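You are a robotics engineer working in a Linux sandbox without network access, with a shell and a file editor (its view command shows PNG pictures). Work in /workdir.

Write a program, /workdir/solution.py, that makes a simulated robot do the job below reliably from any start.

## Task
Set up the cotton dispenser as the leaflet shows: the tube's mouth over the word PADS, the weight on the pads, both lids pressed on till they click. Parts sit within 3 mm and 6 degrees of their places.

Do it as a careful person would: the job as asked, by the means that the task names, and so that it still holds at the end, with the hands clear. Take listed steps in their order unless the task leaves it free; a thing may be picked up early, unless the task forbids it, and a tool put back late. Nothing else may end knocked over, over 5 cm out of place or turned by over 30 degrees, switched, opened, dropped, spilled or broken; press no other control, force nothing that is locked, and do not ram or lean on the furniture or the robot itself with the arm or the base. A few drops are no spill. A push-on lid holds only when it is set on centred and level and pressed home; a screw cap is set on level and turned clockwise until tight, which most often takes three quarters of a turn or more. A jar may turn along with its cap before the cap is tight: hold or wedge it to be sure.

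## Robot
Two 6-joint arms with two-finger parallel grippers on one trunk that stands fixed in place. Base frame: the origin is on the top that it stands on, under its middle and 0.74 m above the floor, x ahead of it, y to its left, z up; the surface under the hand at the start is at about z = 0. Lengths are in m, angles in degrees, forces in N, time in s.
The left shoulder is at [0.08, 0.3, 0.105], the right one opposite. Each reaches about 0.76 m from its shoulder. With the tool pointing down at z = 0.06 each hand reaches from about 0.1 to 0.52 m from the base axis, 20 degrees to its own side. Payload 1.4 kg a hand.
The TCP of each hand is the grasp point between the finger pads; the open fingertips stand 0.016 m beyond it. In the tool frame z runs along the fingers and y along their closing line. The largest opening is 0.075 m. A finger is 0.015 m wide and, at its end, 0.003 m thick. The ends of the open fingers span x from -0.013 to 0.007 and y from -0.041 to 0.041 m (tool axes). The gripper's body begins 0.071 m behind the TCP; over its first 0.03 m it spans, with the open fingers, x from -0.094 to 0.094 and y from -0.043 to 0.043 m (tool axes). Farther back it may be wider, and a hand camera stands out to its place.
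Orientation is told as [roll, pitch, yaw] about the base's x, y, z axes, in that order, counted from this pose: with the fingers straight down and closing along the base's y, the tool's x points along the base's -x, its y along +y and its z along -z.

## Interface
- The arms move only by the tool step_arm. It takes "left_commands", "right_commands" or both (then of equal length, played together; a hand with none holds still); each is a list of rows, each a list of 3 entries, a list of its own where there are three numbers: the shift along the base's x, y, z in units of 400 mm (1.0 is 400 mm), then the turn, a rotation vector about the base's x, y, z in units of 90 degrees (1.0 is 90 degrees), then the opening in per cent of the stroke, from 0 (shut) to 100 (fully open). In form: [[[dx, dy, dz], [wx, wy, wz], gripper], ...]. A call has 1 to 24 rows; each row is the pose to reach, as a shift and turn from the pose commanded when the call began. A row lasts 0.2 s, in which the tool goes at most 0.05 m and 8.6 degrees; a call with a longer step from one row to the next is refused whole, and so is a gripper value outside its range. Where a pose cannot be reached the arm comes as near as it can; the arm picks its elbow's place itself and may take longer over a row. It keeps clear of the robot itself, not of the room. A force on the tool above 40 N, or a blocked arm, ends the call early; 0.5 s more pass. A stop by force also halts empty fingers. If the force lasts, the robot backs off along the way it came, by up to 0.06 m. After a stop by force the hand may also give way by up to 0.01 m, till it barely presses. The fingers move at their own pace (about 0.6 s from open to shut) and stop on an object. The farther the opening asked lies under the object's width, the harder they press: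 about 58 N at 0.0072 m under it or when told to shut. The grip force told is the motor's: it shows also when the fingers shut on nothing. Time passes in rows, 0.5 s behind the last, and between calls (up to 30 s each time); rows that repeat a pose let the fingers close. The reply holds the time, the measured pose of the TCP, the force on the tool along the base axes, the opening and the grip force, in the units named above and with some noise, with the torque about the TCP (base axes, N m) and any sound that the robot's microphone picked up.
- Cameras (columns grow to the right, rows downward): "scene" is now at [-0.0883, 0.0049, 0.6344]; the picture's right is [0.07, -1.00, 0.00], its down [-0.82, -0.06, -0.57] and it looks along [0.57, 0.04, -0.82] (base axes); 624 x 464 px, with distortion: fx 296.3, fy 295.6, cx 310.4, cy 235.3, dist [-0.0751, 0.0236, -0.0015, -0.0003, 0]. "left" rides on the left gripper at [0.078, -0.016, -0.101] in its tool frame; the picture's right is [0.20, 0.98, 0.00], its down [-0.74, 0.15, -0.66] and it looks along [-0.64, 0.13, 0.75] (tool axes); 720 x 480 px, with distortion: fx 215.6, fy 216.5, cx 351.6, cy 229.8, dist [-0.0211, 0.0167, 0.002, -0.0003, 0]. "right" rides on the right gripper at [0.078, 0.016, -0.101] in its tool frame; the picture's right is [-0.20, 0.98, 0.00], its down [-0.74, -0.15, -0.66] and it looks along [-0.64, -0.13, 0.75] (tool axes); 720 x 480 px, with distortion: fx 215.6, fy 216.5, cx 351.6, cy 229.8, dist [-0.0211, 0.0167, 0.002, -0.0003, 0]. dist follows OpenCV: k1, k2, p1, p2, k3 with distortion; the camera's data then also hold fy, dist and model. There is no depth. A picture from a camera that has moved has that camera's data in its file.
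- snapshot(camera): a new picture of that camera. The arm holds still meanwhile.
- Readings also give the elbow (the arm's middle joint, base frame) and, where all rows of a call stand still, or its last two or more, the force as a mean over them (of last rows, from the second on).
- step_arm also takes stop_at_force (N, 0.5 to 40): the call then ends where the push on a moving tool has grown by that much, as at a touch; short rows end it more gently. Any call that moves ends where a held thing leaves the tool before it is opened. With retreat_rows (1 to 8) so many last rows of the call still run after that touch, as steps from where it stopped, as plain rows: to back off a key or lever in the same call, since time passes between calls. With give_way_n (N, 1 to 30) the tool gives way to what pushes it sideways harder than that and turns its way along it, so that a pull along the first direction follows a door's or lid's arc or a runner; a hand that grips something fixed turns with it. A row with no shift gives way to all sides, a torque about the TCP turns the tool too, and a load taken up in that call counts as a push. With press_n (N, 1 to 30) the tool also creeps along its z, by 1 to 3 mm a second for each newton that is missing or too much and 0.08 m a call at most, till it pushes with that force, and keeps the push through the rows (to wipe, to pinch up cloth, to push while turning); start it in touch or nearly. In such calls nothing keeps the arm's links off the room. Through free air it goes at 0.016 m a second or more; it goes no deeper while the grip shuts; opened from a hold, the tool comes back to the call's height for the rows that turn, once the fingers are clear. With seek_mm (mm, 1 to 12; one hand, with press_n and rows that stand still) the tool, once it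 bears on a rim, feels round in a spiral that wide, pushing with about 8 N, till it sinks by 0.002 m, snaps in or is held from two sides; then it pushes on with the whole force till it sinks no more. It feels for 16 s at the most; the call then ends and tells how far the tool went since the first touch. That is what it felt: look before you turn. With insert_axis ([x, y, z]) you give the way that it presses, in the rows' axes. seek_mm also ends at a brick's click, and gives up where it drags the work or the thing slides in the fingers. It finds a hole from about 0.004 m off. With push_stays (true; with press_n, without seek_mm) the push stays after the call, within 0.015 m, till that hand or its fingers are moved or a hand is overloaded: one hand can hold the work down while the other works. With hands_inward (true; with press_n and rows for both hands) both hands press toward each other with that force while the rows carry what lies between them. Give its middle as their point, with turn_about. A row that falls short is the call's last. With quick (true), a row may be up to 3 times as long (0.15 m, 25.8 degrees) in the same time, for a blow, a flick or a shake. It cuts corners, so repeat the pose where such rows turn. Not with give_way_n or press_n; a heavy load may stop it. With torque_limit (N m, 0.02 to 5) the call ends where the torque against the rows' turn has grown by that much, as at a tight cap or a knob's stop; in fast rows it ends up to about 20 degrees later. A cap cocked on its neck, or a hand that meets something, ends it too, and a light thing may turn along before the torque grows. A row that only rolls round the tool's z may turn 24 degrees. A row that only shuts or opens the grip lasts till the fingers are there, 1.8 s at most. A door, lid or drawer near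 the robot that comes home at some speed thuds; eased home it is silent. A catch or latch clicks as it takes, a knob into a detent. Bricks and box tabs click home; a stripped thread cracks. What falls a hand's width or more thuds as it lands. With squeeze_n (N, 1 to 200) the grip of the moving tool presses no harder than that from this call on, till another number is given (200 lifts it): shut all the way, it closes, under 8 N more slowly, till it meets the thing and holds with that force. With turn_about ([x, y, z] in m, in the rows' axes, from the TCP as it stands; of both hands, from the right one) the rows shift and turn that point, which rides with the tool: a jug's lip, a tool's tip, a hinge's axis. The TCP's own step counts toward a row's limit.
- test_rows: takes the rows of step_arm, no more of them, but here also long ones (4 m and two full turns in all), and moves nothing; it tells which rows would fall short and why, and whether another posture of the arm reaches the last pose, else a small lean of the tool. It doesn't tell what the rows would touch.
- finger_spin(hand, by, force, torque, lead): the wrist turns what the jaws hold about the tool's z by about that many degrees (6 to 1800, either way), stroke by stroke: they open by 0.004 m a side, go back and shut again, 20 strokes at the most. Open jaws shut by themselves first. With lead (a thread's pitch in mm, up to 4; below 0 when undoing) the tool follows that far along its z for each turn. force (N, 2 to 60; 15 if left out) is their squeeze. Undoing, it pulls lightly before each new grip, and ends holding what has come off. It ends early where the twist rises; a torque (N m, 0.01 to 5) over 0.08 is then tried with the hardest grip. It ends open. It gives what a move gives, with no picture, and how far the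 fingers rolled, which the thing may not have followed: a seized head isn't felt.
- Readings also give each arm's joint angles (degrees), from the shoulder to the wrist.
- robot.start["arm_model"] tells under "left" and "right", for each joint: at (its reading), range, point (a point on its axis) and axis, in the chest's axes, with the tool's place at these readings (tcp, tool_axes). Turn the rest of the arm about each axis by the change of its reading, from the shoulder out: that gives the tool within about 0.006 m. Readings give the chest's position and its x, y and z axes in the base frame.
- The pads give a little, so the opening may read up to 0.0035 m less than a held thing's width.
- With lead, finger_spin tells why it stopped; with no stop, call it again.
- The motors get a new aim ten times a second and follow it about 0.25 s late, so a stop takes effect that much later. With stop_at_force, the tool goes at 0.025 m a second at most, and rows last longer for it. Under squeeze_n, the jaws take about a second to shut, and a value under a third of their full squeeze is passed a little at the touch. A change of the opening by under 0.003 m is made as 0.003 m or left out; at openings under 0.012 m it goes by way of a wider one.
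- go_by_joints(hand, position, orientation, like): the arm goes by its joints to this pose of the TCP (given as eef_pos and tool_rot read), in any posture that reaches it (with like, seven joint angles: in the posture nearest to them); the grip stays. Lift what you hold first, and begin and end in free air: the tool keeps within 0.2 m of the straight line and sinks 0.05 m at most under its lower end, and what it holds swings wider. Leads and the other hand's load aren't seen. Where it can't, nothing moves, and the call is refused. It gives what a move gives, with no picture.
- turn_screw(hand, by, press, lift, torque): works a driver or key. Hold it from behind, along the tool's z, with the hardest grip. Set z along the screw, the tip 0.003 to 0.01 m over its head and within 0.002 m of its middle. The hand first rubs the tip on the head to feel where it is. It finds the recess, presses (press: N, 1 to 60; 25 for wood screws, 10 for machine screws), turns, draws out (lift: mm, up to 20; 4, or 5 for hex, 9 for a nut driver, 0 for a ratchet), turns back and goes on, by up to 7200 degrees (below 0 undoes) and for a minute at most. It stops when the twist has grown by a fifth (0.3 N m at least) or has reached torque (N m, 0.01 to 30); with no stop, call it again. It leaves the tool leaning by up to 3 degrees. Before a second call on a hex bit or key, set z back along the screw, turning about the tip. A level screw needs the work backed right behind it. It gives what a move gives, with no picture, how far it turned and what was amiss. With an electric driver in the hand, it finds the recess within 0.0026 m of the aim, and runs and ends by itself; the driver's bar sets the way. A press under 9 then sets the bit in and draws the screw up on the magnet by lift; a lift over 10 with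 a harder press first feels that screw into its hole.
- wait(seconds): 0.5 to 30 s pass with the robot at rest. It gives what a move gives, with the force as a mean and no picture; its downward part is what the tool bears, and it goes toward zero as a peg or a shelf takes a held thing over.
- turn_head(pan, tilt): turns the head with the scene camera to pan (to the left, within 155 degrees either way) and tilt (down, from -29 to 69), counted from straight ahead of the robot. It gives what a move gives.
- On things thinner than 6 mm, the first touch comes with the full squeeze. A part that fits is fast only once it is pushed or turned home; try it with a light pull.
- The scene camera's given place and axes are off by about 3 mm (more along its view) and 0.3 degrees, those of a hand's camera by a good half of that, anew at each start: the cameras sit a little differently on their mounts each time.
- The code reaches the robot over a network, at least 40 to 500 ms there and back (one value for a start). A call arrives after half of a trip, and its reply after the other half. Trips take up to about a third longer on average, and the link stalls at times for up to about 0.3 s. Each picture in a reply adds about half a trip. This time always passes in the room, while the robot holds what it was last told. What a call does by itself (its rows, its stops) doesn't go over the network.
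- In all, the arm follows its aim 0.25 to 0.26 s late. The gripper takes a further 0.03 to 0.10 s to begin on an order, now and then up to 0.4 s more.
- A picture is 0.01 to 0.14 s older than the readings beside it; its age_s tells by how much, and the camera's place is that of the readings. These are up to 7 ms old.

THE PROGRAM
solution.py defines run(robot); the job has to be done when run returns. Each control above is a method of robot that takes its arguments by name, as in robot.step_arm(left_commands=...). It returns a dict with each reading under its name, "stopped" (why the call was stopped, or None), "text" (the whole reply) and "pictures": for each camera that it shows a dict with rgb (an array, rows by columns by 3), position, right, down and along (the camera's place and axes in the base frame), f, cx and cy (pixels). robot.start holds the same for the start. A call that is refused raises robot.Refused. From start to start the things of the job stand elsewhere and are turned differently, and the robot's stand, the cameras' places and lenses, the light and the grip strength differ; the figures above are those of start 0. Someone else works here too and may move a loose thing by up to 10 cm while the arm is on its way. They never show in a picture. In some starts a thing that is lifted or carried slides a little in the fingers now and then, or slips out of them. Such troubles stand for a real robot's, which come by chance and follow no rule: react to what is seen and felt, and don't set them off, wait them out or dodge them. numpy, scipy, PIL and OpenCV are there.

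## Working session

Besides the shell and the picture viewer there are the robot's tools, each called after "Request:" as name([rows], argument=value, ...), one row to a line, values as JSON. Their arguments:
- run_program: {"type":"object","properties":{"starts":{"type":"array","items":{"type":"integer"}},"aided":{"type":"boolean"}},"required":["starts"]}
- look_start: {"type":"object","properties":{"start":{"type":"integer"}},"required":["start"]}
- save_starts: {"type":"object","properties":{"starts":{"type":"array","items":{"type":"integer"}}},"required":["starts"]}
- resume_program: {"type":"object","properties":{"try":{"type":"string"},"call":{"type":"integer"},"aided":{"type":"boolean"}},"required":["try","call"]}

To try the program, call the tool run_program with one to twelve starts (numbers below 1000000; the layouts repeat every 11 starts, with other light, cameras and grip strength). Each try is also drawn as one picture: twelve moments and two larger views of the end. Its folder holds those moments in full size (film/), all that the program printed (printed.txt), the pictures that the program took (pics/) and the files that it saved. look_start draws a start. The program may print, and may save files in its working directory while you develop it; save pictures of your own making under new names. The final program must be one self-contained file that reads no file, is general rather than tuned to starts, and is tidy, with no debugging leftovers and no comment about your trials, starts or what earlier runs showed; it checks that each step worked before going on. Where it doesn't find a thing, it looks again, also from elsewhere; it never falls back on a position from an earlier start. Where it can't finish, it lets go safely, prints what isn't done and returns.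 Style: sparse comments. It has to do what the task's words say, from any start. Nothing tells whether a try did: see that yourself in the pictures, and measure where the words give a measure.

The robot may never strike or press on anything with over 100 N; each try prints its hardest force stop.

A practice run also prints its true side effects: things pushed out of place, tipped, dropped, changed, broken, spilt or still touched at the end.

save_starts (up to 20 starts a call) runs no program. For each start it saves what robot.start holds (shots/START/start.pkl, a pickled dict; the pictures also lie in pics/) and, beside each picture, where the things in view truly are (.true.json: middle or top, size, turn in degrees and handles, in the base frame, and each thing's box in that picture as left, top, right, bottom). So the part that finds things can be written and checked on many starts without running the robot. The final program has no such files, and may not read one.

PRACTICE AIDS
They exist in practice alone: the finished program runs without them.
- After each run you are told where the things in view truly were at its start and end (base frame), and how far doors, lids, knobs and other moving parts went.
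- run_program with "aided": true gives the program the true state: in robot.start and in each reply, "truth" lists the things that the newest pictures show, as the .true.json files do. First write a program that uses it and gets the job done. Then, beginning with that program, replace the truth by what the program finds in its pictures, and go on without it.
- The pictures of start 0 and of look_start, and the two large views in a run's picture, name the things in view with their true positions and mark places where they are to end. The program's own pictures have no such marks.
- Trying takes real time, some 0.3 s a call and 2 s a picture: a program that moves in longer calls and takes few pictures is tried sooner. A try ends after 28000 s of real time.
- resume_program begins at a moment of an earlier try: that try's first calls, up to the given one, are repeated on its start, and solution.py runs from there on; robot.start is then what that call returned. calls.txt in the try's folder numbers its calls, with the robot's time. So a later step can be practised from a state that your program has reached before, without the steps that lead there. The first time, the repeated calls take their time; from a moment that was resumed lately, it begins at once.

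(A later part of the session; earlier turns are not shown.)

```bash
cd /workdir; cat dev/l.sh; grep -n -e TROUBLE -e "plan " -e "!!" runs/050_start162/out.txt | cut -c1-220; echo; grep -n -e TROUBLE -e "plan " -e "!!" runs/050_start164/out.txt | cut -c1-220
```

```text
#!/bin/bash
# l.sh run from to [exclude regex] [width]
awk -v a=$2 -v b=$3 '{n=substr($1,2)+0} n>=a && n<=b' /workdir/runs/$1/out.txt | grep -v "stroke\|obs scene\|cands${4:+\\|$4}" | sed 's/  */ /g; s/\[ /[/g; s/ \]/]/g; s/^\[\([0-9]*\) [0-9]*\]/\1/; s/-0\. /0 /g; s/ 0\. / 0 /g' | cut -c1-${5:-125}
220:[55 145] plan left cost 0.3 grip 0 roll -0 False
237:[67 169] !! width 0.053 0.0621 0.1
239:[67 169] !! DROPPED tube from [273. 184.  64.]
240:[68 172] !! width 0.0621 0.0003 0.1
241:[69 173] TROUBLE insert practice drop
242:[69 173] TROUBLE step practice drop
285:[81 214] plan left cost 0.9 grip 1 roll -1 [ 0.2  -0.07  0.03]
333:[106 268] plan right cost 11.2 grip 0 roll -13 [ 0.2  -0.05  0.  ]
348:[116 298] !! step_arm ['stopped in row 8 (right hand): the held thing left the tool; the commanded pose is now the measured one']
349:[116 298] !! width 0.0532 0.0114 0.1
350:[116 298] TROUBLE pick the right arm was stopped (stopped in row 8 (right hand): the held thing left the tool; the commanded pose is now the measured one)
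351:[116 298] TROUBLE step the right arm was stopped (stopped in row 8 (right hand): the held thing left the tool; the commanded pose is now the measured one)
353:[117 299] !! width 0.0114 0.0 0.0
354:[118 301] !! width 0.0114 0.0 0.1
394:[128 341] plan right cost 13.7 grip 0 roll 14 [ 0.28 -0.09  0.  ]
398:[133 368] !! moved tube [0.202, -0.132, 0.027] [0.148, -0.057, 0.027] tilt 90 yaw -171.0 -154.0
400:[134 368] !! moved tube [0.148, -0.057, 0.027] [0.125, -0.068, 0.027] tilt 90 yaw -154.0 -154.0
406:[134 368] TROUBLE pick the tube is not where it was
407:[134 368] TROUBLE step the tube is not where it was
409:[135 377] !! moved tube [0.125, -0.068, 0.027] [0.134, -0.064, 0.027] tilt 90 yaw -154.0 -154.0
449:[147 407] plan right cost 8.3 grip 0 roll 1 [ 0.24 -0.01  0.  ]
494:[171 469] plan left cost 3.0 grip 0 roll -0 False
566:[214 543] plan left cost 1.5 grip 0 roll 0 False
585:[229 574] !! step_arm ['heard: thud']
586:[229 574] !! width 0.0432 0.0532 0.0
588:[229 574] !! DROPPED pad stack from [275. 194. 164.]
589:[230 578] !! width 0.0532 0.0 37.5
590:[231 579] TROUBLE insert practice drop
591:[231 579] TROUBLE step practice drop
608:[239 592] plan left cost 0.3 grip 0 roll 0 False
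690:[288 681] plan left cost 10.3 grip 0 roll 0 False
707:[297 697] TROUBLE pick the fingers did not close on the weight
708:[297 697] TROUBLE step the fingers did not close on the weight
720:[304 710] plan left cost 6.3 grip 0 roll 0 False
737:[313 727] TROUBLE pick the fingers did not close on the weight
738:[313 727] TROUBLE step the fingers did not close on the weight
750:[320 739] plan left cost 7.0 grip 0 roll -0 False
768:[330 758] TROUBLE pick the fingers did not close on the weight
769:[330 758] TROUBLE step the fingers did not close on the weight
781:[337 771] plan left cost 8.2 grip 0 roll -0 False
798:[346 788] TROUBLE pick the fingers did not close on the weight
799:[346 788] TROUBLE step the fingers did not close on the weight

107:[23 79] plan left cost 0.1 grip 0 roll 0 False
126:[37 110] !! width 0.053 0.062 0.1
128:[37 110] !! DROPPED tube from [320. 215.  64.]
129:[38 114] !! width 0.062 0.0 7.9
130:[39 115] TROUBLE insert practice drop
131:[39 115] TROUBLE step practice drop
171:[50 156] plan left cost 0.1 grip 0 roll 0 [ 0.24 -0.05  0.  ]
207:[71 207] plan left cost 2.9 grip 1 roll 1 [0.36 0.41 0.03]
251:[94 264] plan left cost 8.7 grip 0 roll -8 [0.36 0.31 0.  ]
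297:[117 322] plan left cost 0.1 grip 0 roll -0 False
349:[144 373] plan left cost 0.1 grip 0 roll -0 False
404:[170 427] plan left cost 0.5 grip 0 roll 0 False
453:[195 479] plan left cost 0.1 grip 0 roll 0 False
524:[240 573] !! step_arm ['heard: snap']
534:[242 576] plan right cost 1.6 grip 0 roll -0 False
552:[257 611] !! moved square lid [0.199, -0.135, 0.014] [0.187, -0.141, 0.014] tilt 0 yaw -54.0 -70.0
553:[257 611] !! width 0.0475 0.0565 0.0
555:[257 611] !! DROPPED jar from [298. -30.  94.]
556:[258 614] !! width 0.0565 0.0 0.0
557:[259 616] TROUBLE insert practice drop
558:[259 616] TROUBLE step practice drop
584:[270 660] plan right cost 19.3 grip 0 roll 0 [ 0.32 -0.13  0.  ]
594:[276 688] TROUBLE pick the jar faces another way
595:[276 688] TROUBLE step the jar faces another way
605:[282 701] plan left cost 11.2 grip 0 roll -0 [ 0.28 -0.09  0.  ]
612:[286 728] TROUBLE pick the jar faces another way
613:[286 728] TROUBLE step the jar faces another way
623:[292 741] plan right cost 19.6 grip 0 roll 3 [ 0.32 -0.13  0.  ]
630:[295 764] TROUBLE pick the jar faces another way
631:[295 764] TROUBLE step the jar faces another way
641:[301 777] plan left cost 15.3 grip 0 roll 0 [ 0.28 -0.09  0.  ]
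648:[305 804] TROUBLE pick the jar faces another way
649:[305 804] TROUBLE step the jar faces another way
```

```bash
cd /workdir; dev/l.sh 050_start162 222 300 "" 170; cat src/h_sight.py
```

```text
222 trim [0.29 -2.06 -7.06 0.06 -1.16 -0.32] -> [0.45 0.05 -6.94 0.58 -1.19 -0.04]
223 bow 1.60 push 0 moved [0.02 1.44 -0.01 0.09 0.07 -0.] F [1.2 0.3 -1.4]
223 lower rest [-0.85 0.08 0.21 -0.53 1.23 0.09]
225 grip (0, 20) width 43.2 19.3
226 follow left to [25. -14. 32. -46. -10. -11.] miss [0.03 -0.02 -0.06 -0.23 0.03 0.01] mm [1. 0.7 0.7] F [0.5 -0.8 -0.1]
226 == insert pad stack real 754s
228 follow left to [6. -13. 4. -18. -7. -5.] miss [0 0.25 -0.35 0.28 0.05 0.11] mm [0.2 0.1 0.5] F [0.9 -0.8 0.5]
229 !! step_arm ['heard: thud']
229 !! width 0.0432 0.0532 0.0
229 follow left to [-24. -19. 7. -16. -3. 3.] miss [0.09 0.35 -0.42 0.17 0.06 0.05] mm [1.1 0 0.7] F [1. -1.2 0.6]
229 !! DROPPED pad stack from [275. 194. 164.]
230 !! width 0.0532 0.0 37.5
231 TROUBLE insert practice drop
231 TROUBLE step practice drop
231 == recover None real 765s
233 follow left to [-24. -14. -6. -8. -3. 3.] miss [0.08 0.02 -0.29 -0.34 -0.06 -0.] mm [1.8 -0.6 1.8] F [-0.6 -0.6 -0.7]
234 grip (0.075,) width 74.6 0.0
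235 obs left block True q0.78 s0 n88 d [-1.1 0.1 -0.1 0 0.1 -0.] err [-3.8 2.3 -0.2] -0.3
235 obs left tube True q0.80 s0 n64 d [0.2 -0.1 -0.1 0.1 0 -0.] err [-4.1 1.7 1.2] -0.6
235 obs left pad stack True q0.36 s2 n34 q0.44 s9 n64 d [-1.2 -0.7 0.3 0.2 -0.3 0.] err [-49.4 -61.1 33.4] -0.0
238 follow left to [-1. -38. -9. -50. 1. -1.] miss [-0.93 -0.2 -1.06 0.18 0.9 -0.53] mm [-5.3 -0.6 6.8] F [-0.7 -1.8 2.4]
238 == step pad stack real 777s
238 == step weight real 777s
239 plan left cost 0.3 grip 0 roll 0 False
239 == pick weight real 779s
240 grip (0.037,) width 36.9 0.1
242 follow left to [-3. -20. 44. -38. -1. 8.] miss [0.43 0.04 0.17 0.2 -0.45 -0.26] mm [-1.7 0.4 -0.9] F [0.3 -0.1 -0.4]
243 obs left block True q0.57 s2 n154 d [1.4 0.6 -0.2 0.2 0 0.2] err [-3.7 2.3 -0.2] -0.3
243 obs left weight True q0.80 s4 n57 q0.80 s0 n57 d [-0.6 0.5 0.1 0 0.1 0.1] err [-3.6 2.4 -0.8] -0.0
244 follow left to [-3. -18. 50. -46. 0 9.] miss [-0.07 -0.03 -0.08 0.15 -0.27 0.22] mm [-0.2 -1.2 0.5] F [1. -0.1 -0.5]
245 obs left block True q0.57 s1 n114 d [0.3 -0.2 0.2 0 0.1 0.] err [-3.7 2.3 -0.1] -0.3
245 obs left weight True q0.75 s2 n50 q0.76 s0 n50 d [-0.4 0.2 0 0 0 0.1] err [-3.7 2.4 -0.8] -0.0
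245 grip (0.037,) width 36.9 0.0
247 trim [2.71 0.98 -5.68 0.31 -1.91 0.04] -> [0.26 0.59 -6.46 0.19 -1.55 -0.1]
248 bow 2.17 push 0 moved [-0.07 1.93 0.01 -0.01 0 0.04] F [1.6 -1.1 -1.6]
248 lower rest [-0.12 -0.84 0.44 -0.19 1.41 0.08]
250 grip (0, 40) width 12.9 33.5
251 follow left to [-3. -18. 43. -37. 0 9.] miss [-0.06 0 0.52 -0.01 0.04 0.08] mm [-2.6 0 -2.3] F [-0.4 -0.1 -2.]
251 == insert weight real 802s
253 follow left to [-29. -9. 11. -14. -1. 6.] miss [-0.08 0.13 0.72 -0.39 -0.04 0.44] mm [-0.9 -0.4 -3.6] F [-1.6 -0.7 -3.8]
254 obs left block True q0.63 s1 n168 d [0.1 -0.2 -0.6 0 0 -0.] err [-3.7 2.3 -0.1] -0.3
254 obs left tube True q0.61 s1 n124 d [-0.2 0.3 0.2 0 0.1 0.] err [-4.1 1.9 1.3] -0.6
254 obs left weight True q0.33 s2 n60 q0.62 s6 n62 d [-2.4 -0.4 -6. 1. 2.8 0.] err [-4. 2. 2.8] 0.0
262 trim [2.78 1.25 -5.93 -2. -4.48 -0.43] -> [0.35 0.96 9.18 0.02 0.32 -0.3]
263 obs left block True q0.65 s2 n168 d [-0.2 -0.6 -0.6 0 0 -0.1] err [-3.7 2.3 -0.1] -0.3
263 obs left tube True q0.64 s1 n132 d [0. 0.1 0.2 0 -0.1 0.] err [-4.2 1.9 1.5] -0.5
263 obs left weight True q0.36 s2 n63 q0.44 s6 n64 d [-0.8 0.6 3.6 -1.5 -2.8 0.] err [-5.7 1.9 5.3] -0.0
264 follow left to [-29. -9. 13. -16. -1. 5.] miss [-0.02 -0.25 0.62 -0.27 -0.12 0.22] mm [-1.4 0.1 -1.8] F [-0.3 -1. -0.4]
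264 trim [0.71 0.03 -3.65 -0.43 -0.91 -0.23] -> [0.71 0.03 -3.65 -0.43 -0.91 -0.23]
265 obs left block True q0.66 s4 n166 d [0.9 0.8 0.1 0.1 -0.1 0.1] err [-3.6 2.3 -0.1] -0.3
265 obs left tube True q0.63 s1 n125 d [0 0.2 0.2 0 0. 0.1] err [-4.2 2. 1.6] -0.5
265 obs left weight True q0.42 s2 n64 q0.53 s5 n62 d [-0.6 1. -0.8 2.4 2.9 -0.1] err [-4.9 2.4 4.5] -0.0
270 trim [1.96 -0.54 -2.36 -2.53 -3.6 0.06] -> [-0.54 0.32 12.37 -0.23 -0.26 -0.71]
271 obs left block True q0.64 s0 n168 d [0.2 0.1 -0.2 0 0 0.] err [-3.6 2.3 -0.1] -0.3
271 obs left tube True q0.58 s8 n136 d [0.1 -0.1 0.4 0 0.3 0.2] err [-5.1 1.9 1.7] -0.3
271 obs left weight True q0.47 s1 n62 q0.49 s1 n62 d [0.1 0.1 -0.2 0.2 -0.3 -0.1] err [-6.1 2.2 4.3] -0.0
272 follow left to [-28. -12. 14. -18. -2. 5.] miss [0.4 0.06 -0.07 0.09 0.04 -0.07] mm [0.9 1.6 0.1] F [1.7 -0.2 0.7]
277 trim [-1.48 -1.15 -5.61 -0.77 -1.32 -0.29] -> [-0.05 -0.6 -0.44 0.1 -0.57 -0.38]
278 obs left block True q0.64 s4 n167 d [-0.6 -1.2 0 -0.1 0 -0.1] err [-3.6 2.3 -0.1] -0.3
278 obs left tube True q0.59 s3 n125 d [0.1 -0.2 0.3 0.1 0 0.1] err [-5.1 1.9 1.8] -1.3
278 obs left weight True q0.59 s0 n62 q0.59 s0 n62 d [0. 0 0 0.1 0 -0.] err [-5.7 2.7 4.4] 0.0
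279 follow left to [-28. -12. 14. -18. -2. 5.] miss [0.09 0.01 0.08 -0.12 0.05 -0.27] mm [0.6 0.5 -0.4] F [-1. 0.6 -0.4]
280 trim [-1.16 0.02 -5.13 -0.7 -1.09 0.2] -> [-0.06 0.01 -0.69 -0.18 -0.4 0.23]
281 bow 1.44 push 0 moved [-0.03 1.61 -0.07 0.07 0.07 0.06] F [1.7 -1.2 -0.2]
281 lower rest [0.68 -0.23 -0.76 0.93 1.65 -0.17]
282 follow left to [-28. -12. 20. -23. -3. 5.] miss [0.13 0.24 0.19 -0.03 -0.12 -0.24] mm [-0.1 0.5 -1.7] F [-0.8 -0.2 -2.1]
282 lower rest [-0.36 0.59 -1.67 0.15 0.39 -0.12]
283 follow left to [-29. -13. 22. -25. -3. 5.] miss [-0.03 0.09 0.3 -0.07 -0.13 -0.27] mm [-0.9 0.1 -1.7] F [0.3 -0.7 -1.]
283 lower rest [-0.97 0.15 -1.77 0.11 0.31 -0.32]
284 obs left block True q0.69 s1 n168 d [-0.1 -0.7 -0.2 -0.1 0 -0.1] err [-3.6 2.3 -0.1] -0.3
284 obs left tube True q0.61 s1 n131 d [0.2 0 -0.2 0.1 -0.1 0.1] err [-4. 1.9 1.8] -0.2
284 obs left weight True q0.48 s0 n63 q0.46 s1 n62 d [0. 0 0 0. 0 -0.] err [-5.5 2.5 4.9] -0.0
285 grip (0.021,) width 20.9 0.1
286 follow left to [-29. -12. 13. -18. -2. 5.] miss [0.05 0.03 -0.19 -0.34 0.03 -0.06] mm [2. -0.7 0.9] F [1.7 -0.5 0.]
287 obs left block True q0.64 s0 n171 d [-0.1 0.2 -0.1 0 0. -0.1] err [-3.6 2.3 -0.1] -0.3
287 obs left tube True q0.65 s2 n141 d [0.3 0.2 0.1 0 -0.1 -0.] err [-4. 1.9 1.9] -1.1
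287 obs left weight True q0.17 s7 n78 q0.42 s8 n78 d [-1.7 1.1 29.5 -1.4 -2.8 0.] err [-7.2 4.3 96.8] -0.0
287 == true in block [-61.4 0.7 30.] yaw -0.0 est in home [-1.71 -0.85 113.43 0.95 -3.04 29.62]
288 plan left cost 10.3 grip 0 roll 0 False
288 == pick weight real 885s
289 grip (0.037,) width 36.9 0.1
291 follow left to [-30. -13. 10. -14. -1. 5.] miss [-0.18 0.06 -0.44 -0.03 0.17 -0.09] mm [1.2 -0.9 1.8] F [0.5 0.7 0.6]
292 obs left block True q0.68 s0 n169 d [-0.1 0 -0.3 0 0 -0.] err [-3.7 2.3 -0.1] -0.3
292 obs left tube True q0.67 s1 n142 d [0.2 0 0 0 0 0.] err [-4. 1.9 1.9] -1.1
292 obs left weight True q0.42 s0 n77 d [-0.1 -0.1 0.2 -0.1 0 0.] err [-7.4 4.3 97.] 0.0
293 follow left to [-29. -15. 19. -22. -1. 5.] miss [-0.08 -0.22 0.32 -0.89 0.16 -0.15] mm [2.2 -1. -0.3] F [0.1 -0.2 -1.2]
294 obs left block True q0.69 s1 n170 d [0.4 0.5 -0.2 0 0 0.1] err [-3.6 2.3 -0.1] -0.3
294 obs left tube True q0.64 s1 n126 d [0.1 0.1 0.1 0 0 0.] err [-4. 1.9 1.9] -1.1
294 obs left weight True q0.38 s2 n73 q0.50 s7 n73 d [-3.9 1.3 2.8 1.6 2.6 0.] err [-10.7 5.2 99.8] -0.0
294 grip (0.037,) width 36.9 0.0
296 trim [-5.18 2.09 -2.75 1.54 2.76 0.35] -> [-0.34 0.12 -1.92 1. 1.84 -0.01]
296 lower rest [-0.08 0.13 1.92 -1.26 -2.29 0.01]
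297 grip (0, 40) width 0.0 12.1
297 TROUBLE pick the fingers did not close on the weight
297 TROUBLE step the fingers did not close on the weight
297 == recover None real 897s
299 grip (0.012,) width 12.0 0.2
300 follow left to [-30. -12. 5. -10. -1. 5.] miss [0.1 0.18 -0.12 -0.06 -0.03 -0.1] mm [1. -0.1 -0.1] F [0.5 0.7 -0.4]
# ---------------------------------------------------------------- looking

RESTING = sigmas(10, 0.25, 0.1, 12)
LYING = sigmas(10, 1, 1.5, 12)
PROPPED = sigmas(10, 4, 7, 12)
BACK_OF_TABLE = np.array([[0.42, -0.75], [0.7, 0.45]])
MODEL_ERROR = np.diag(sigmas(0.12, 0.2, 0.1, 0.15) ** 2)


def stances(part):
    if part in LEAFLETS:
        return [upright(0, 0, 0, a * DEG) @ LEAFLET_STANCE for a in range(-108, -71, 3)]
    step = {BLOCK: 6, TUBE: 30, TONER: 30}.get(part, 11.25) * DEG
    return [upright(0, 0, 0, a) for a in np.arange(0, max(part.period - 0.01, 0.01), step)]


def fallen_stances(part, propped):
    """How a dropped part may come to rest: fallen over, and also propped on something if asked."""
    poses = []
    props = [(15 if part.flat else 70, 0)] + {TONER: [(110, 0)], JAR: [(90, -25), (90, 25)]}.get(part, [])
    for lean, roll in [(round(lean / DEG), 0) for lean in part.leans] + props * propped:
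        period = {90: 180, 180: 90}.get(lean, 360) if part in TWO_ENDED else 360
        yaws = np.arange(0, period, 24 if part.flat else 12) * DEG
        poses.extend(upright(0, 0, 0, yaws) @ part.leaning(lean * DEG, roll * DEG))
    return poses + [raised(T, BLOCK.height) for T in stances(part)[::2]] * propped


def perch_of(T):
    return T[2, 3] * (lean_of(T) < DEG)


def freedom(part, T):
    """How far a part that seems to rest at T may be off that pose."""
    if part in LEAFLETS:
        return sigmas(10, 5, 2, 3)
    if T[2, 3] < MM:
        return RESTING
    rolled = is_lying_jar(part, T) and abs(T[2, 0] * T[2, 1]) > 0.1
    return PROPPED if rolled or np.abs(lean_of(T) - part.leans).min() > 3 * DEG else LYING


def outdoes(fit, rival):
    return fit.quality > rival.quality + 0.04 + 0.008 * max(fit.strain - rival.strain, 0)


def is_lying_jar(part, T):
    return part is JAR and abs(T[2, 2]) < 0.7


def end_for_end(part):
    return frame(UP * part.height, spin(0, np.pi))


class Sight:
    """Takes pictures and feeds what they show to the filter."""

    def __init__(self, robot, world, arms):
        self.robot, self.world, self.arms = robot, world, arms

    def take(self, camera):
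        return self.prepare(View(camera, self.robot.snapshot(camera=camera)['pictures'][camera]))

    def prepare(self, view):
        world = self.world
        if view.name == 'scene':
            world.told['scene'] = view.told
        else:
            self.arms[view.name].sync(view.told @ inv(world.told[view.name]))
        back = inv(world.pose(view.name))
        around = unit(np.array([d for d in product((-1, 0, 1), repeat=3) if any(d)]))
        for hand, arm in self.arms.items():
            q, stand = arm.q + world.offset(hand), back @ world.stand(hand)
            view.cover(apply(stand, np.vstack([ROOTS[hand] - UP * dz + around * 0.042 for dz in (0, 0.075)])))
            centres, radii = balls(hand, q[None], arm.width)
            if hand == view.name:
                centres, radii = centres[:, UPPER_ARM], radii[UPPER_ARM]
                view.cover(apply(stand @ upright(*ROOTS[hand], q[0]) @ frame(LINKS[0], spin(1, q[1])), BRACKET))
                for hull in gripper_hulls(arm.width):
                    view.cover(apply(back @ world.pose(arm.tool), hull))
            for centre, radius in zip(centres[0], radii):
                view.cover(apply(stand, centre + around * max(0.95 * radius, 0.014)))
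        return view

    def find_fingers(self, view):
        """Calibrates a hand camera against the fingers in its picture."""
        arm = self.arms[view.name]
        M, H = self.world.relative(view.name, arm.tool)
        fit = view.fit(finger_shape(arm.width), M, H @ self.world.cov @ H.T + MODEL_ERROR, masked=False)
        if fit and fit.quality > 0.6:
            self.world.update(H, fit.info, fit.pull, MODEL_ERROR)

    def find_line(self, view, axis, span, mix, half):
        """Where a line on the table that stands out in the colour mix crosses an axis, or None."""
        far, along = np.arange(*span, 0.003), np.arange(-0.05, 0.55, 0.005)
        P = np.zeros((len(far), len(along), 3))
        P[..., axis], P[..., 1 - axis] = far[:, None], along
        P = apply(inv(self.world.pose(view.name)), P)
        uv = view.project(P)
        tone = np.where(view.shows(P, uv), np.log(view.sample(uv) + 1) @ mix, np.nan)
        ridge = tone[half:-half] - np.maximum(tone[:-2 * half], tone[2 * half:])
        ridge = np.nan_to_num(ridge.clip(-0.1, 0.15)).mean(1)
        return far[half + ridge.argmax()] if ridge.max() > 0.015 else None

    def screens(self, view, part):
        back = inv(self.world.pose(view.name))
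        return [(other.screen, back @ self.world.pose(other)) for other in self.world.parts()
                if other is not part and (other.shape.solids or other is not part.home)]

    def share(self, view, part, M):
        """How much of the part's outline nothing hides."""
        shape = part.shape_at(self.world.pose(view.name) @ M)
        return len(view.outline(shape, M, self.screens(view, part))) / max(len(view.outline(shape, M, framed=False)), 1)

    def reveals(self, view, part, spots, reach=np.inf):
        """How much of the part the picture would show at each of the spots on the table."""
        corners = np.r_[np.eye(3), -np.eye(3)[:2]] * [0.02, 0.02, part.height / 2]
        P = apply(inv(self.world.pose(view.name)), (spots[:, None] + corners).reshape(-1, 3))
        seen = view.shows(P, view.project(P)) & (np.linalg.norm(P, axis=1) < reach)
        for other, pose in self.screens(view, part):
            seen &= ~other.hides(inv(pose)[:3, 3], apply(inv(pose), P))
        return seen.reshape(len(spots), -1).mean(1)

    def observe(self, view, part, slack=None, sure=False):
        """Whether the part shows where it is believed to be; None if the picture can't tell.

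        slack is the covariance of a disturbance that it may or may not have met.
        A part that has been made sure of before needs less proof.
        """
        world, screens, shape = self.world, self.screens(view, part), part.shape_at(self.world.pose(part))
        M, H = world.relative(view.name, part)
        share, fixed = self.share(view, part, M), part is BLOCK or isinstance(world.parent[part], Part)
        if share < (0.12 if fixed else 0.6 if view.name == 'scene' else 0.3):
            return None
        proof = 0.8 * shape.proof if view.name == 'scene' else min(shape.proof, 0.34) if sure else shape.proof
        prior = H @ world.cov @ H.T + 4 * MODEL_ERROR
        fit = view.fit(shape, M, prior, screens)
        if slack is not None and not (fixed and fit and fit.quality > 0.4):
            loose = view.fit(shape, M, prior + slack, screens)
            if loose and loose.quality > proof and (not fit or fit.strain > 14 or outdoes(loose, fit)):
                world.loosen(part, slack)
                fit = loose
        if not fit or fit.quality < 0.7 * proof or fit.strain > 40:
            return False if len(view.outline(shape, M, screens)) > 24 else None
        if fit.quality < proof:
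            return None
        world.update(H, fit.info, fit.pull, MODEL_ERROR * max(1.0, (np.linalg.norm(M[:3, 3]) / 0.2) ** 2))
        return True

    def shortlist(self, part, poses):
        """The first few poses that differ, cut through nothing, and touch something if they need a prop."""
        others = [(other.body, inv(self.world.pose(other))) for other in self.world.parts() if other is not part]
        kept = []
        for T in poses:
            alike = sum(np.linalg.norm((T - K)[:3, 3]) + abs(T - K)[2, :3].max() / 10 < 0.02 for K in kept)
            if alike < 2 and len(kept) < (13 if freedom(part, T) is RESTING else 11):
                gap = min((depth_into(body, apply(back @ T, part.hull)).min() for body, back in others), default=1)
                if part not in STEPS or -0.009 < gap < (0.012 if freedom(part, T) is PROPPED else 9):
                    kept.append(T)
        return kept

    def candidates(self, view, part, poses, area):
        """Scores and poses of the part's fits to what neither other parts nor long lines explain."""
        world, camera, covered = self.world, self.world.pose(view.name), view.covered.copy()
        view.covered |= view.stale
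        perch = perch_of(poses[0])
        for other in world.parts():
            props = perch > 0.02 if other is BLOCK else perch > 0.05 and world.parent[other] is not None
            if other is not part and not props:
                view.cover(apply(inv(camera) @ world.pose(other), other.hull), 1)
        found, steps = [], camera[:2, :3] * max(part.height, 2 * part.radius)
        for rank, T in enumerate(self.shortlist(part, view.scan(part, camera, poses, area))):
            shape, M = part.shape_at(T, True), inv(camera) @ T
            A = adjoint(frame(UP * part.height / 2, T[:3, :3].T))
            prior = A * sigmas(4, 4, max(0.7, freedom(part, T)[3] / DEG), 12 if part in STEPS else 3) ** 2 @ A.T
            fit = view.fit(shape, M, prior) if rank < 5 else view.refine(shape, M, prior, M)
            if fit and fit.count > 20:
                seen, whole = (view.outline(shape, fit.pose, framed=f)[:, 11].sum() + 1 for f in (True, False))
                beside = [min(view.support(shape, frame(s * step) @ fit.pose) for s in (-1, 1)) for step in steps]
                line = max(0, *beside) * (part in STEPS and lean_of(T) > 10 * DEG)
                score = (view.support(shape, fit.pose) + 2 * (fit.quality * seen - line)) / 3 / max(seen, 0.7 * whole)
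                found.append((score - 0.003 * fit.strain - max(shape.proof - 0.05, 0.3), T))
        view.covered = covered
        return found

    def likeness(self, view, part, T):
        M = inv(self.world.pose(view.name)) @ T
        if is_lying_jar(part, T):
            top = max(upright(0, 0, 0, YAWS[::12]), key=lambda turn: (T @ turn)[2, 1])
            return max(view.support(JAR_FLANK, M @ raised(top, z * MM)) for z in np.linspace(-6, 6, 17))
        return view.support(part.shape, M, 0.4 * (part is not JAR))

    def face(self, view, part, upset=False):
        """Tries the part in all poses with the same outline; True if it fits better in another one."""
        T = self.world.pose(part)
        turns = upright(0, 0, 0, np.arange(-12, 348, 6) * DEG if part in (TUBE, TONER) else np.zeros(5))
        if part in (TUBE, JAR) and (upset or lean_of(T) > 45 * DEG):
            turns = np.r_[turns, turns @ end_for_end(part)]
        support = [self.likeness(view, part, T @ turn) for turn in turns]
        if max(support) > max(support[:5]) + 2:
            self.enter(view, part, T @ turns[np.argmax(support)])
            return True
        return False

    def suppose(self, part, T):
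        self.world.put(part, T, np.zeros(6))
        self.world.loosen(part, self.world.jolt(part, freedom(part, T), part.height / 2))

    def enter(self, view, part, T):
        self.suppose(part, T)
        return self.observe(view, part)

    def search(self, view, part, poses, area, shunned=()):
        """Looks for the part on the table, and enters it if it is found."""
        before = self.world.save()
        found = [f for _, level in groupby(poses, perch_of) for f in self.candidates(view, part, list(level), area)]
        for score, T in sorted(found, key=lambda f: -f[0]):
            if score > 0 and all(np.hypot(*(T[:2, 3] - spot)) > 0.012 for spot in shunned):
                if self.enter(view, part, T):
                    self.face(view, part)
                    return True
                self.world.restore(before)
        return False
```

```bash
cd /workdir; dev/l.sh 050_start164 255 310 "" 170; ls runs/050_start162/pics | awk -F_ '$1>215 && $1<260' | tr '\n' ' '; ls runs/050_start162/pics | tail -50 | tr '\n' ' '; cat dev/mont.py
```

```text
256 follow right to [35. 4. 0 -23. -13. -29.] miss [-0.25 -0.09 0.58 -1.11 -0.1 -0.07] mm [3.1 0.1 -1.6] F [-1.2 -1.4 -2.8]
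257 !! moved square lid [0.199, -0.135, 0.014] [0.187, -0.141, 0.014] tilt 0 yaw -54.0 -70.0
257 !! width 0.0475 0.0565 0.0
257 follow right to [49. 11. -9. -23. 0 1.] miss [0.03 -0.07 0.01 -0.14 0.01 0.17] mm [0.2 0.4 0.5] F [0.8 -0.8 -0.6]
257 !! DROPPED jar from [298. -30. 94.]
258 !! width 0.0565 0.0 0.0
259 TROUBLE insert practice drop
259 TROUBLE step practice drop
259 == recover None real 765s
262 follow right to [49. 14. -23. -13. 0 1.] miss [0.01 0.14 -0.36 0.02 -0.1 -0.01] mm [0.9 0.7 0.9] F [-1.2 -1.3 -1.2]
263 grip (0.075,) width 75.0 0.0
265 follow right to [0. -38. -8. -50. -1. -0.] miss [0.48 0.04 -0.06 0.21 -1.18 -0.02] mm [0. -1.5 -0.7] F [-0.9 0.9 -0.2]
265 == step jar real 775s
267 search scene jar True 28.2s err [-3.5 2.4 6.5] 8.9
267 grip (0.075,) width 75.0 0.1
269 follow right to [48. -5. 7. -12. 1. -1.] miss [-0.21 -0.07 0.08 -0.18 0.86 -0.06] mm [-0.9 1.4 -0.] F [-0.6 -2.5 -1.9]
270 obs right block True q0.76 s2 n145 d [1.8 -2.3 -0.6 -0.2 -0.1 -0.1] err [2.6 0 -0.1] -0.4
270 obs right toner True q0.67 s5 n110 q0.67 s1 n110 d [1.2 1.8 -1.2 0.1 0 0.1] err [2.6 -2.5 -0.1] -3.1
270 obs right bud sheaf None d [0. 0 0. 0 0. 0.] err [1.8 -2.8 -0.5] -0.0
270 obs right square lid True q0.71 s3 n95 q0.72 s0 n95 d [-1. 0.7 0.2 -0.1 0 -0.7] err [2.1 -2.1 -0.1] 0.6
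270 obs right jar True q0.44 s11 n72 q0.47 s4 n72 d [3.9 -2.3 -5.8 -0.1 0.3 -0.2] err [0.3 -0.1 0.4] 8.6
270 obs right jar True q0.56 s1 n76 d [2.9 -1.6 -0.6 -6. -4.4 0.4] err [3.3 -1.9 -1.4] 0.8
270 plan right cost 19.3 grip 0 roll 0 [0.32 -0.13 0.]
270 == pick jar real 845s
271 grip (0.07200000000000001,) width 71.9 0.0
273 follow right to [59. -31. 54. -59. -21. -26.] miss [-0.25 0.24 -0.23 0.21 0.37 0.29] mm [0.1 -0.1 -0.1] F [0.3 1.5 0.2]
274 obs right block True q0.76 s2 n253 d [-0.5 0.5 2.4 0.1 -0.2 0.1] err [2.3 -0.5 -0.1] -0.4
274 obs right jar True q0.42 s7 n70 q0.43 s2 n71 d [0.8 0.3 1. -0.9 0.5 -0.4] err [3.1 -2.6 -0.2] 0.8
275 follow right to [60. -27. 61. -70. -22. -27.] miss [-0.2 -0.38 0.23 -0.48 0.11 0.19] mm [1. 0.4 0.9] F [0. -1.2 0.]
276 obs right block True q0.73 s0 n208 d [-0.2 -0.3 0.2 0 0 0.] err [2.5 -0.8 -0.1] -0.4
276 obs right jar True q0.41 s4 n50 q0.50 s6 n46 d [-6.2 -5.8 -0.7 0 0.2 -0.4] err [-3. -7.8 -0.4] 0.4
276 obs right jar True q0.52 s2 n48 d [0.9 5.9 1.6 -0.7 1.3 -9.4] err [0.2 -8.7 0.] -9.1
276 TROUBLE pick the jar faces another way
276 TROUBLE step the jar faces another way
276 == recover None real 864s
279 follow right to [60. -30. 51. -56. -22. -27.] miss [0 0.55 -0.07 0 0 0.05] mm [0.1 0.1 -1.7] F [-0.3 0.6 -0.9]
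281 follow right to [-1. -38. -8. -50. 0 -0.] miss [-0.56 -0.28 -0.25 -0.37 0.35 -0.09] mm [-2.8 -1.1 4.2] F [0. -3.6 1.9]
281 == step jar real 872s
282 plan left cost 11.2 grip 0 roll -0 [0.28 -0.09 0.]
282 == pick jar real 896s
283 grip (0.07200000000000001,) width 71.7 0.0
285 follow left to [-51. 47. -35. -10. -21. 74.] miss [-0.05 0.22 0.18 -0.24 -0.24 0.05] mm [-0.7 -0.7 -2.] F [-1.2 -0.8 -0.8]
286 obs left block True q0.68 s1 n92 d [-0.3 0.2 0.9 0.1 0.1 0.1] err [2.5 -0.4 -0.1] -0.3
286 obs left jar True q0.61 s7 n52 q0.62 s4 n52 d [1.7 1.2 -1.8 0.2 -0.1 -0.7] err [2.7 -2. -0.5] 0.8
286 obs left jar True q0.60 s1 n52 d [-4.9 -2.3 -0.3 0.2 -0.5 -0.2] err [-2.3 -4.1 -1.] 0.6
286 TROUBLE pick the jar faces another way
286 TROUBLE step the jar faces another way
286 == recover None real 913s
288 follow left to [-51. 41. -36. -9. -21. 74.] miss [0.07 -0.1 0.2 -0.41 0.23 0.03] mm [1.5 -0.1 -0.5] F [0.7 -1.6 0.7]
291 follow left to [1. -38. -8. -50. 0 0.] miss [0.9 -0.35 0.02 0.03 -0.1 0.09] mm [-2.5 3.2 1.] F [0.4 -2.6 -1.4]
291 == step jar real 922s
292 plan right cost 19.6 grip 0 roll 3 [0.32 -0.13 0.]
292 == pick jar real 940s
292 grip (0.07200000000000001,) width 71.9 0.1
294 follow right to [58. -32. 53. -58. -18. -26.] miss [0.1 -0.02 -0.18 0.18 0.01 -0.15] mm [-0.3 0.5 0.8] F [1.2 -0.2 1.2]
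295 obs right block True q0.75 s1 n254 d [-0.9 0.3 0.6 0 -0.1 0.2] err [2.8 -0.8 -0.1] -0.3
295 obs right jar True q0.39 s5 n70 q0.52 s10 n70 d [5.1 1.2 -3. -0.5 0.6 0.5] err [6.9 -1.2 -2.3] -0.4
295 obs right jar True q0.54 s2 n71 d [1.2 -0.3 -0.4 -1.9 -0.8 0.2] err [8. -1.4 -2.7] 2.1
295 TROUBLE pick the jar faces another way
295 TROUBLE step the jar faces another way
295 == recover None real 953s
298 follow right to [57. -32. 42. -46. -18. -26.] miss [-0.13 0.02 0.59 -0.18 0.1 0.1] mm [-0.5 -1.4 -3.5] F [0.4 -1.1 -1.8]
300 follow right to [0. -38. -8. -50. -1. -0.] miss [0.47 -0.28 -0.17 -0.35 -0.57 -0.02] mm [-2.5 0.2 3.6] F [0.5 1.9 1.1]
300 == step jar real 961s
301 plan left cost 15.3 grip 0 roll 0 [0.28 -0.09 0.]
301 == pick jar real 981s
301 grip (0.07200000000000001,) width 71.7 0.0
304 follow left to [-51. 48. -36. -10. -21. 74.] miss [-0.01 0.1 0.02 -0.07 -0.45 0.01] mm [-0.8 -0.9 -0.1] F [-6.2 6.3 -2.3]
305 obs left block True q0.67 s1 n96 d [-0.9 -0.3 0.6 0 0.2 0.] err [3. -0.9 -0.] -0.3
305 obs left jar True q0.64 s6 n52 q0.67 s1 n52 d [-0.8 2. 0.3 -0.1 0 -1.1] err [3.4 -2.1 -2.4] 1.2
305 obs left jar True q0.69 s0 n52 d [0.5 0.1 0.7 0.5 -0.8 -0.3] err [3.8 -1.8 -2.4] 0.2
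305 TROUBLE pick the jar faces another way
305 TROUBLE step the jar faces another way
305 == recover None real 997s
307 follow left to [-51. 42. -37. -8. -21. 74.] miss [-0.01 0.16 -0.23 -0.06 0.3 0.07] mm [1.2 -0.4 -0.7] F [4.3 -4.7 1.6]
310 follow left to [0. -38. -8. -50. 0 0.] miss [0.15 0.01 -0.22 0.21 0.25 0.04] mm [-0.8 1.3 0.5] F [-0.1 0.8 -1.2]
310 END real 1005s
216_left.json 216_left.png 223_left.json 223_left.png 232_left.json 232_left.png 236_left.json 236_left.png 241_left.json 241_left.png 245_left.json 245_left.png 248_left.json 248_left.png 249_scene.json 249_scene.png 253_left.json 253_left.png 255_left.json 255_left.png 253_left.json 253_left.png 255_left.json 255_left.png 271_left.json 271_left.png 275_scene.json 275_scene.png 279_left.json 279_left.png 281_left.json 281_left.png 290_left.json 290_left.png 300_left.json 300_left.png 302_left.json 302_left.png 308_left.json 308_left.png 316_left.json 316_left.png 322_left.json 322_left.png 325_left.json 325_left.png 326_scene.json 326_scene.png 330_left.json 330_left.png 332_left.json 332_left.png 342_scene.json 342_scene.png 346_left.json 346_left.png 348_left.json 348_left.png 358_scene.json 358_scene.png 362_left.json 362_left.png 364_left.json 364_left.png 375_scene.json 375_scene.png 379_left.json 379_left.png 381_left.json 381_left.png import sys
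from PIL import Image, ImageDraw
# usage: mont.py out cols scale files[:l,t,r,b] ; hand pictures are turned upright (crop given after the turn)
out,cols,sc=sys.argv[1],int(sys.argv[2]),float(sys.argv[3])
ims=[]
for f in sys.argv[4:]:
    f,*c=f.split(':')
    im=Image.open(f).convert('RGB')
    if f.endswith('left.png') or f.endswith('right.png'): im=im.rotate(180)
    if c: im=im.crop([int(x) for x in c[0].split(',')])
    im=im.resize((int(im.width*sc),int(im.height*sc)),Image.LANCZOS)
    ImageDraw.Draw(im).text((2,2),'/'.join(f.split('/')[-3::2]),fill=(255,255,0))
    ims.append(im)
w=max(i.width for i in ims);h=max(i.height for i in ims)
W=Image.new('RGB',(w*cols,h*((len(ims)+cols-1)//cols)))
for k,i in enumerate(ims):W.paste(i,(w*(k%cols),h*(k//cols)))
W.save('v/'+out+'.png')
```

```bash
cd /workdir; python dev/mont.py m1 2 1.3 runs/050_start162/pics/271_left.png:120,60,600,440 runs/050_start162/pics/275_scene.png:100,60,580,440 runs/050_start162/pics/325_left.png:120,60,600,440 runs/050_start162/pics/326_scene.png:100,60,580,440; cat src/c_parts.py
```

```text
class Grip:
    """A way to hold a part, given in millimetres and degrees.

    tip: height of the fingertips. width: between the jaws. lean: of the part when it is put down.
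    slant, spread: the best angle between the fingers and the part's axis, and its latitude.
    tight: the jaws open only a little, as a last resort for a part that has rolled against something.
    grasps: tool poses in the part's frame, by slant and yaw, with the finger pads on that axis.
    """

    def __init__(self, tip, width, lean=0, slant=15, spread=20, tight=False):
        self.tip, self.width, self.lean, self.tight = tip * MM, width * MM, lean * DEG, tight
        self.gape = min((width + (10 if tight else 24)) * MM, STROKE)
        slants = np.r_[-180:-40:10, 50:180:10] * DEG if lean else TILTS
        self.costs = (((np.abs(slants) if lean else slants)[:, None] / DEG - slant) / spread) ** 2 + 14 * tight
        height = (tip + 6 * np.cos(slants) + 5.5 * np.abs(np.sin(slants))) * MM
        axes = pointing(YAWS, slants[:, None])
        self.grasps = frame(UP * height[:, None, None] - axes[..., 2] * (12 if tight else 10) * MM, axes)


class Part:
    """What is known of a part beforehand, given in millimetres, degrees and newtons.

    body: solids for collision checks. period: the turn after which it looks the same, 0 if round.
    home, seat: the part that takes it, and its place there. entry: height of that part's opening.
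    play: room to each side there. grips: the usual one, and one to shift it when that won't do.
    shape, aloft, fallen: how it looks on the table, off it, and fallen over by one of the leans.
    """

    def __init__(self, name, shape, body, period, home=None, seat=(0, 0, 0), entry=0,
                 play=0, squeeze=0, grips=(None,), aloft=None, fallen=None, leans=(90,)):
        self.name, self.shape, self.body, self.period = name, shape, np.array(body) * MM, period * DEG
        self.home, self.seat, self.entry, self.play = home, frame(np.array(seat) * MM), entry * MM, play * MM
        self.squeeze, self.grips, self.grip = squeeze, grips, grips[0]
        self.aloft, self.fallen, self.leans = aloft or shape, fallen or shape, np.array(leans) * DEG
        self.height, self.radius = self.body[:, 3].max(), np.hypot(*self.body[:, :2].T).max()
        self.flat = self.height < 0.04
        self.screen = shape if shape.solids else fallen or Shape().solid(*body[0])
        a = np.arange(8) * np.pi / 4
        around = np.c_[np.cos(a), np.sin(a)]
        self.hull = np.array([(*p, z) for hx, hy, z0, z1 in self.body for z in np.linspace(z0, z1, 3)
                              for p in (around.round() * [hx, hy] if hy else around * hx)])

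    def shape_at(self, T, on_table=False):
        if lean_of(T) > 45 * DEG:
            return self.fallen.on_table() if on_table and self.flat else self.fallen
        return self.shape.on_table() if on_table else self.aloft if T[2, 3] > 8 * MM else self.shape

    def grips_at(self, T):
        return self.grips[1:] if lean_of(T) > 120 * DEG else self.grips if lean_of(T) > 45 * DEG else self.grips[:1]

    def leaning(self, lean, roll=0.0):
        """Its pose on the table at that lean, with its middle over the origin."""
        T = frame(R=spin(0, lean) @ spin(2, roll)) @ frame(-UP * self.height / 2)
        return raised(T, -apply(T, self.hull)[:, 2].min())


def block_shape():
    shape = Shape(6).rect(102, 46, 28, TOP, cut=6).rect(102, 46, 0.4, cut=6, weight=0.3).solid(102, 46, 0, 28)
    shape.ring(27.8, 28, BRIGHT, at=(-61.5, -0.4), sign=-1).ring(19.8, 28, BRIGHT, at=(66.25, -0.4), sign=-1)
    shape.rect(24.9, 24.9, 28, BRIGHT, at=(6.4, -0.4), sign=-1)
    for z, out in ((6.1, -1), (22.3, 1)):
        shape.line((-92, -46.2, z), (92, -46.2, z), (0, 0, out), BRIGHT, weight=0.5)
    return shape


def bottle():
    return Shape().ring(18.6, 2.3, TEAL).barrel(18.6, 3, 74, TEAL).solid(18.6, 0, 2.3, 76).cylinder(11.85, 86.8, 106)


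def knob():
    return Shape(3, BAMBOO).cylinder(8.7, 15, 27.7, 0.4, 0.5)


def band():
    shape = Shape(3).ring(17, 22.5, PINK, rise=-1).ring(17, 51.7, PINK, rise=1)
    return shape.barrel(17, 22.5, 51.7, PINK).solid(17, 0, 3, 70)


def disc(top):
    shape = Shape(3).ring(22.45, top).solid(22.45, 0, top - 0.25, top).solid(5.5, 0, top, 22)
    return shape.ring(6.6, 23, TOP, weight=0.4).solid(6.6, 0, 22, 23)


def beaker(walls):
    shape = Shape(5, BRIGHT, 0.27).rect(22.55, 22.55, 88, RIM, 1.8).rect(20.55, 20.55, 6.5, weight=0.5)
    return shape.barrel(4, 5, 84, weight=walls, core=20)


def flank():
    """The upper side of the lying jar, on which its thick floor shows as a darker band."""
    shape = Shape(3)
    for y, z, out in ((23, 0.7, -1), (21, 6.3, -1), (23, 87.5, 1)):
        shape.line((-18, y, z), (18, y, z), (0, 0, out), BRIGHT)
    return shape


JAR_FLANK = flank()
LEAFLETS = [Part('leaflet', Shape(10).rect(210, 148.5, 0, BRIGHT), [(212, 150, -40, 0)], 360) for _ in range(2)]
LEAFLET_STANCE = frame((0, 0, 0.138), spin(0, 58.7 * DEG))
BLOCK = Part('block', block_shape(), [(102, 46, 0, 28)], 360)
TUBE = Part(
    'tube', Shape(proof=0.27).ring(25.4, 118.2, RIM, 2.4).barrel(26.95, 6, 112, BRIGHT, 0.4)
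    .ring(24.35, 18.1, BRIGHT, weight=0.4).window(26.95, 43.3, 18.7, 44.6, TRIM, 1.6, 1.3),
    [(27, 0, 0, 118)], 360, BLOCK, (-61.5, -0.4, 14), entry=28, play=0.8, squeeze=30,
    grips=[Grip(94, 54), Grip(18, 54, 90, 120, 40), Grip(53, 54, 90, 90, tight=True)],
    fallen=Shape(5, proof=0.42).drum(27, 0, 118), leans=(90, 180))
PADS = Part(
    'pad stack', Shape().cylinder(22.4, 2.3, 65.3, foot=0.7),
    [(22.5, 0, 0, 66)], 0, TUBE, (0, 0, 18), entry=118, play=1.6, squeeze=20,
    grips=[Grip(50, 45), Grip(27, 45, 90, 90), Grip(27, 45, 90, 90, tight=True)],
    fallen=Shape(4, BRIGHT).drum(22.4, 0.5, 65.3))
WEIGHT = Part(
    'weight', disc(7.3),
    [(23, 0, 0, 8), (7, 0, 8, 23)], 0, TUBE, (0, 0, 84), entry=118, play=1.3, squeeze=40,
    grips=[Grip(11, 13, spread=12), Grip(0, 45, 62, 100)], aloft=disc(6.6).ring(22.45, 1, FOOT),
    fallen=Shape(3).ring(21.2, 0, BRIGHT, sign=-1).ring(22.45, 7).solid(22.45, 0, 0, 7)
    .cylinder(6.6, 7, 23, foot=0), leans=(135,))
ROUND_LID = Part(
    'round lid', knob().cylinder(26.8, 7.9, 15.2).cylinder(23.4, 3, 7.9, 0.4),
    [(27, 0, 0, 15), (8, 0, 15, 28)], 0, TUBE, (0, 0, 110.7), entry=118, play=1.2, squeeze=40,
    grips=[Grip(16.5, 16), Grip(5, 54, 64, 100)], leans=(145,))
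JAR = Part(
    'jar', beaker(0.5),
    [(24, 24, 0, 88)], 90, BLOCK, (6.4, -0.4, 14), entry=28, play=0.9, squeeze=30,
    grips=[Grip(64, 48), Grip(16, 48, 90, 120, 40)],
    aloft=beaker(0.3).barrel(1.5, 8, 84, weight=0.3, core=19.8).rect(23.4, 23.4, 1.2, FOOT, cut=4),
    fallen=Shape(5, proof=0.42).box(23.3, 0.7, 87.5), leans=(90, 180))
BUDS = Part(
    'bud sheaf', band(),
    [(18, 0, 0, 73)], 0, JAR, (0, 0, 6), entry=88, play=2.5, squeeze=20,
    grips=[Grip(56, 35), Grip(30, 35, 90, 90), Grip(30, 35, 90, 90, tight=True)],
    fallen=band().barrel(17, 3, 13, BRIGHT).barrel(17, 61, 71, BRIGHT))
SQUARE_LID = Part(
    'square lid', knob().rect(23.9, 23.9, 14.9, TOP).rect(23.9, 23.9, 8.2).solid(23.9, 23.9, 8.2, 14.9)
    .rect(20.8, 20.8, 3, weight=0.4).solid(20.8, 20.8, 3, 8.2),
    [(24, 24, 0, 15), (8, 0, 15, 28)], 90, JAR, (0, 0, 80.5), entry=88, play=1.2, squeeze=40,
    grips=[Grip(16.5, 16), Grip(5, 48, 58, 100)], leans=(90, 142))
TONER = Part(
    'toner', bottle().window(18.7, 68.6, 28, 62.5, TEAL),
    [(19, 0, 0, 84), (12, 0, 84, 106)], 360, BLOCK, (66.25, -0.4, 14), entry=28, play=0.8, squeeze=40,
    grips=[Grip(88, 24), Grip(40, 37, 90, 90), Grip(40, 37, 90, 90, tight=True)], fallen=bottle())
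STEPS = (TUBE, PADS, WEIGHT, ROUND_LID, JAR, BUDS, SQUARE_LID, TONER)
LIDS = (ROUND_LID, SQUARE_LID)
TWO_ENDED = (TUBE, PADS, JAR, BUDS)
```

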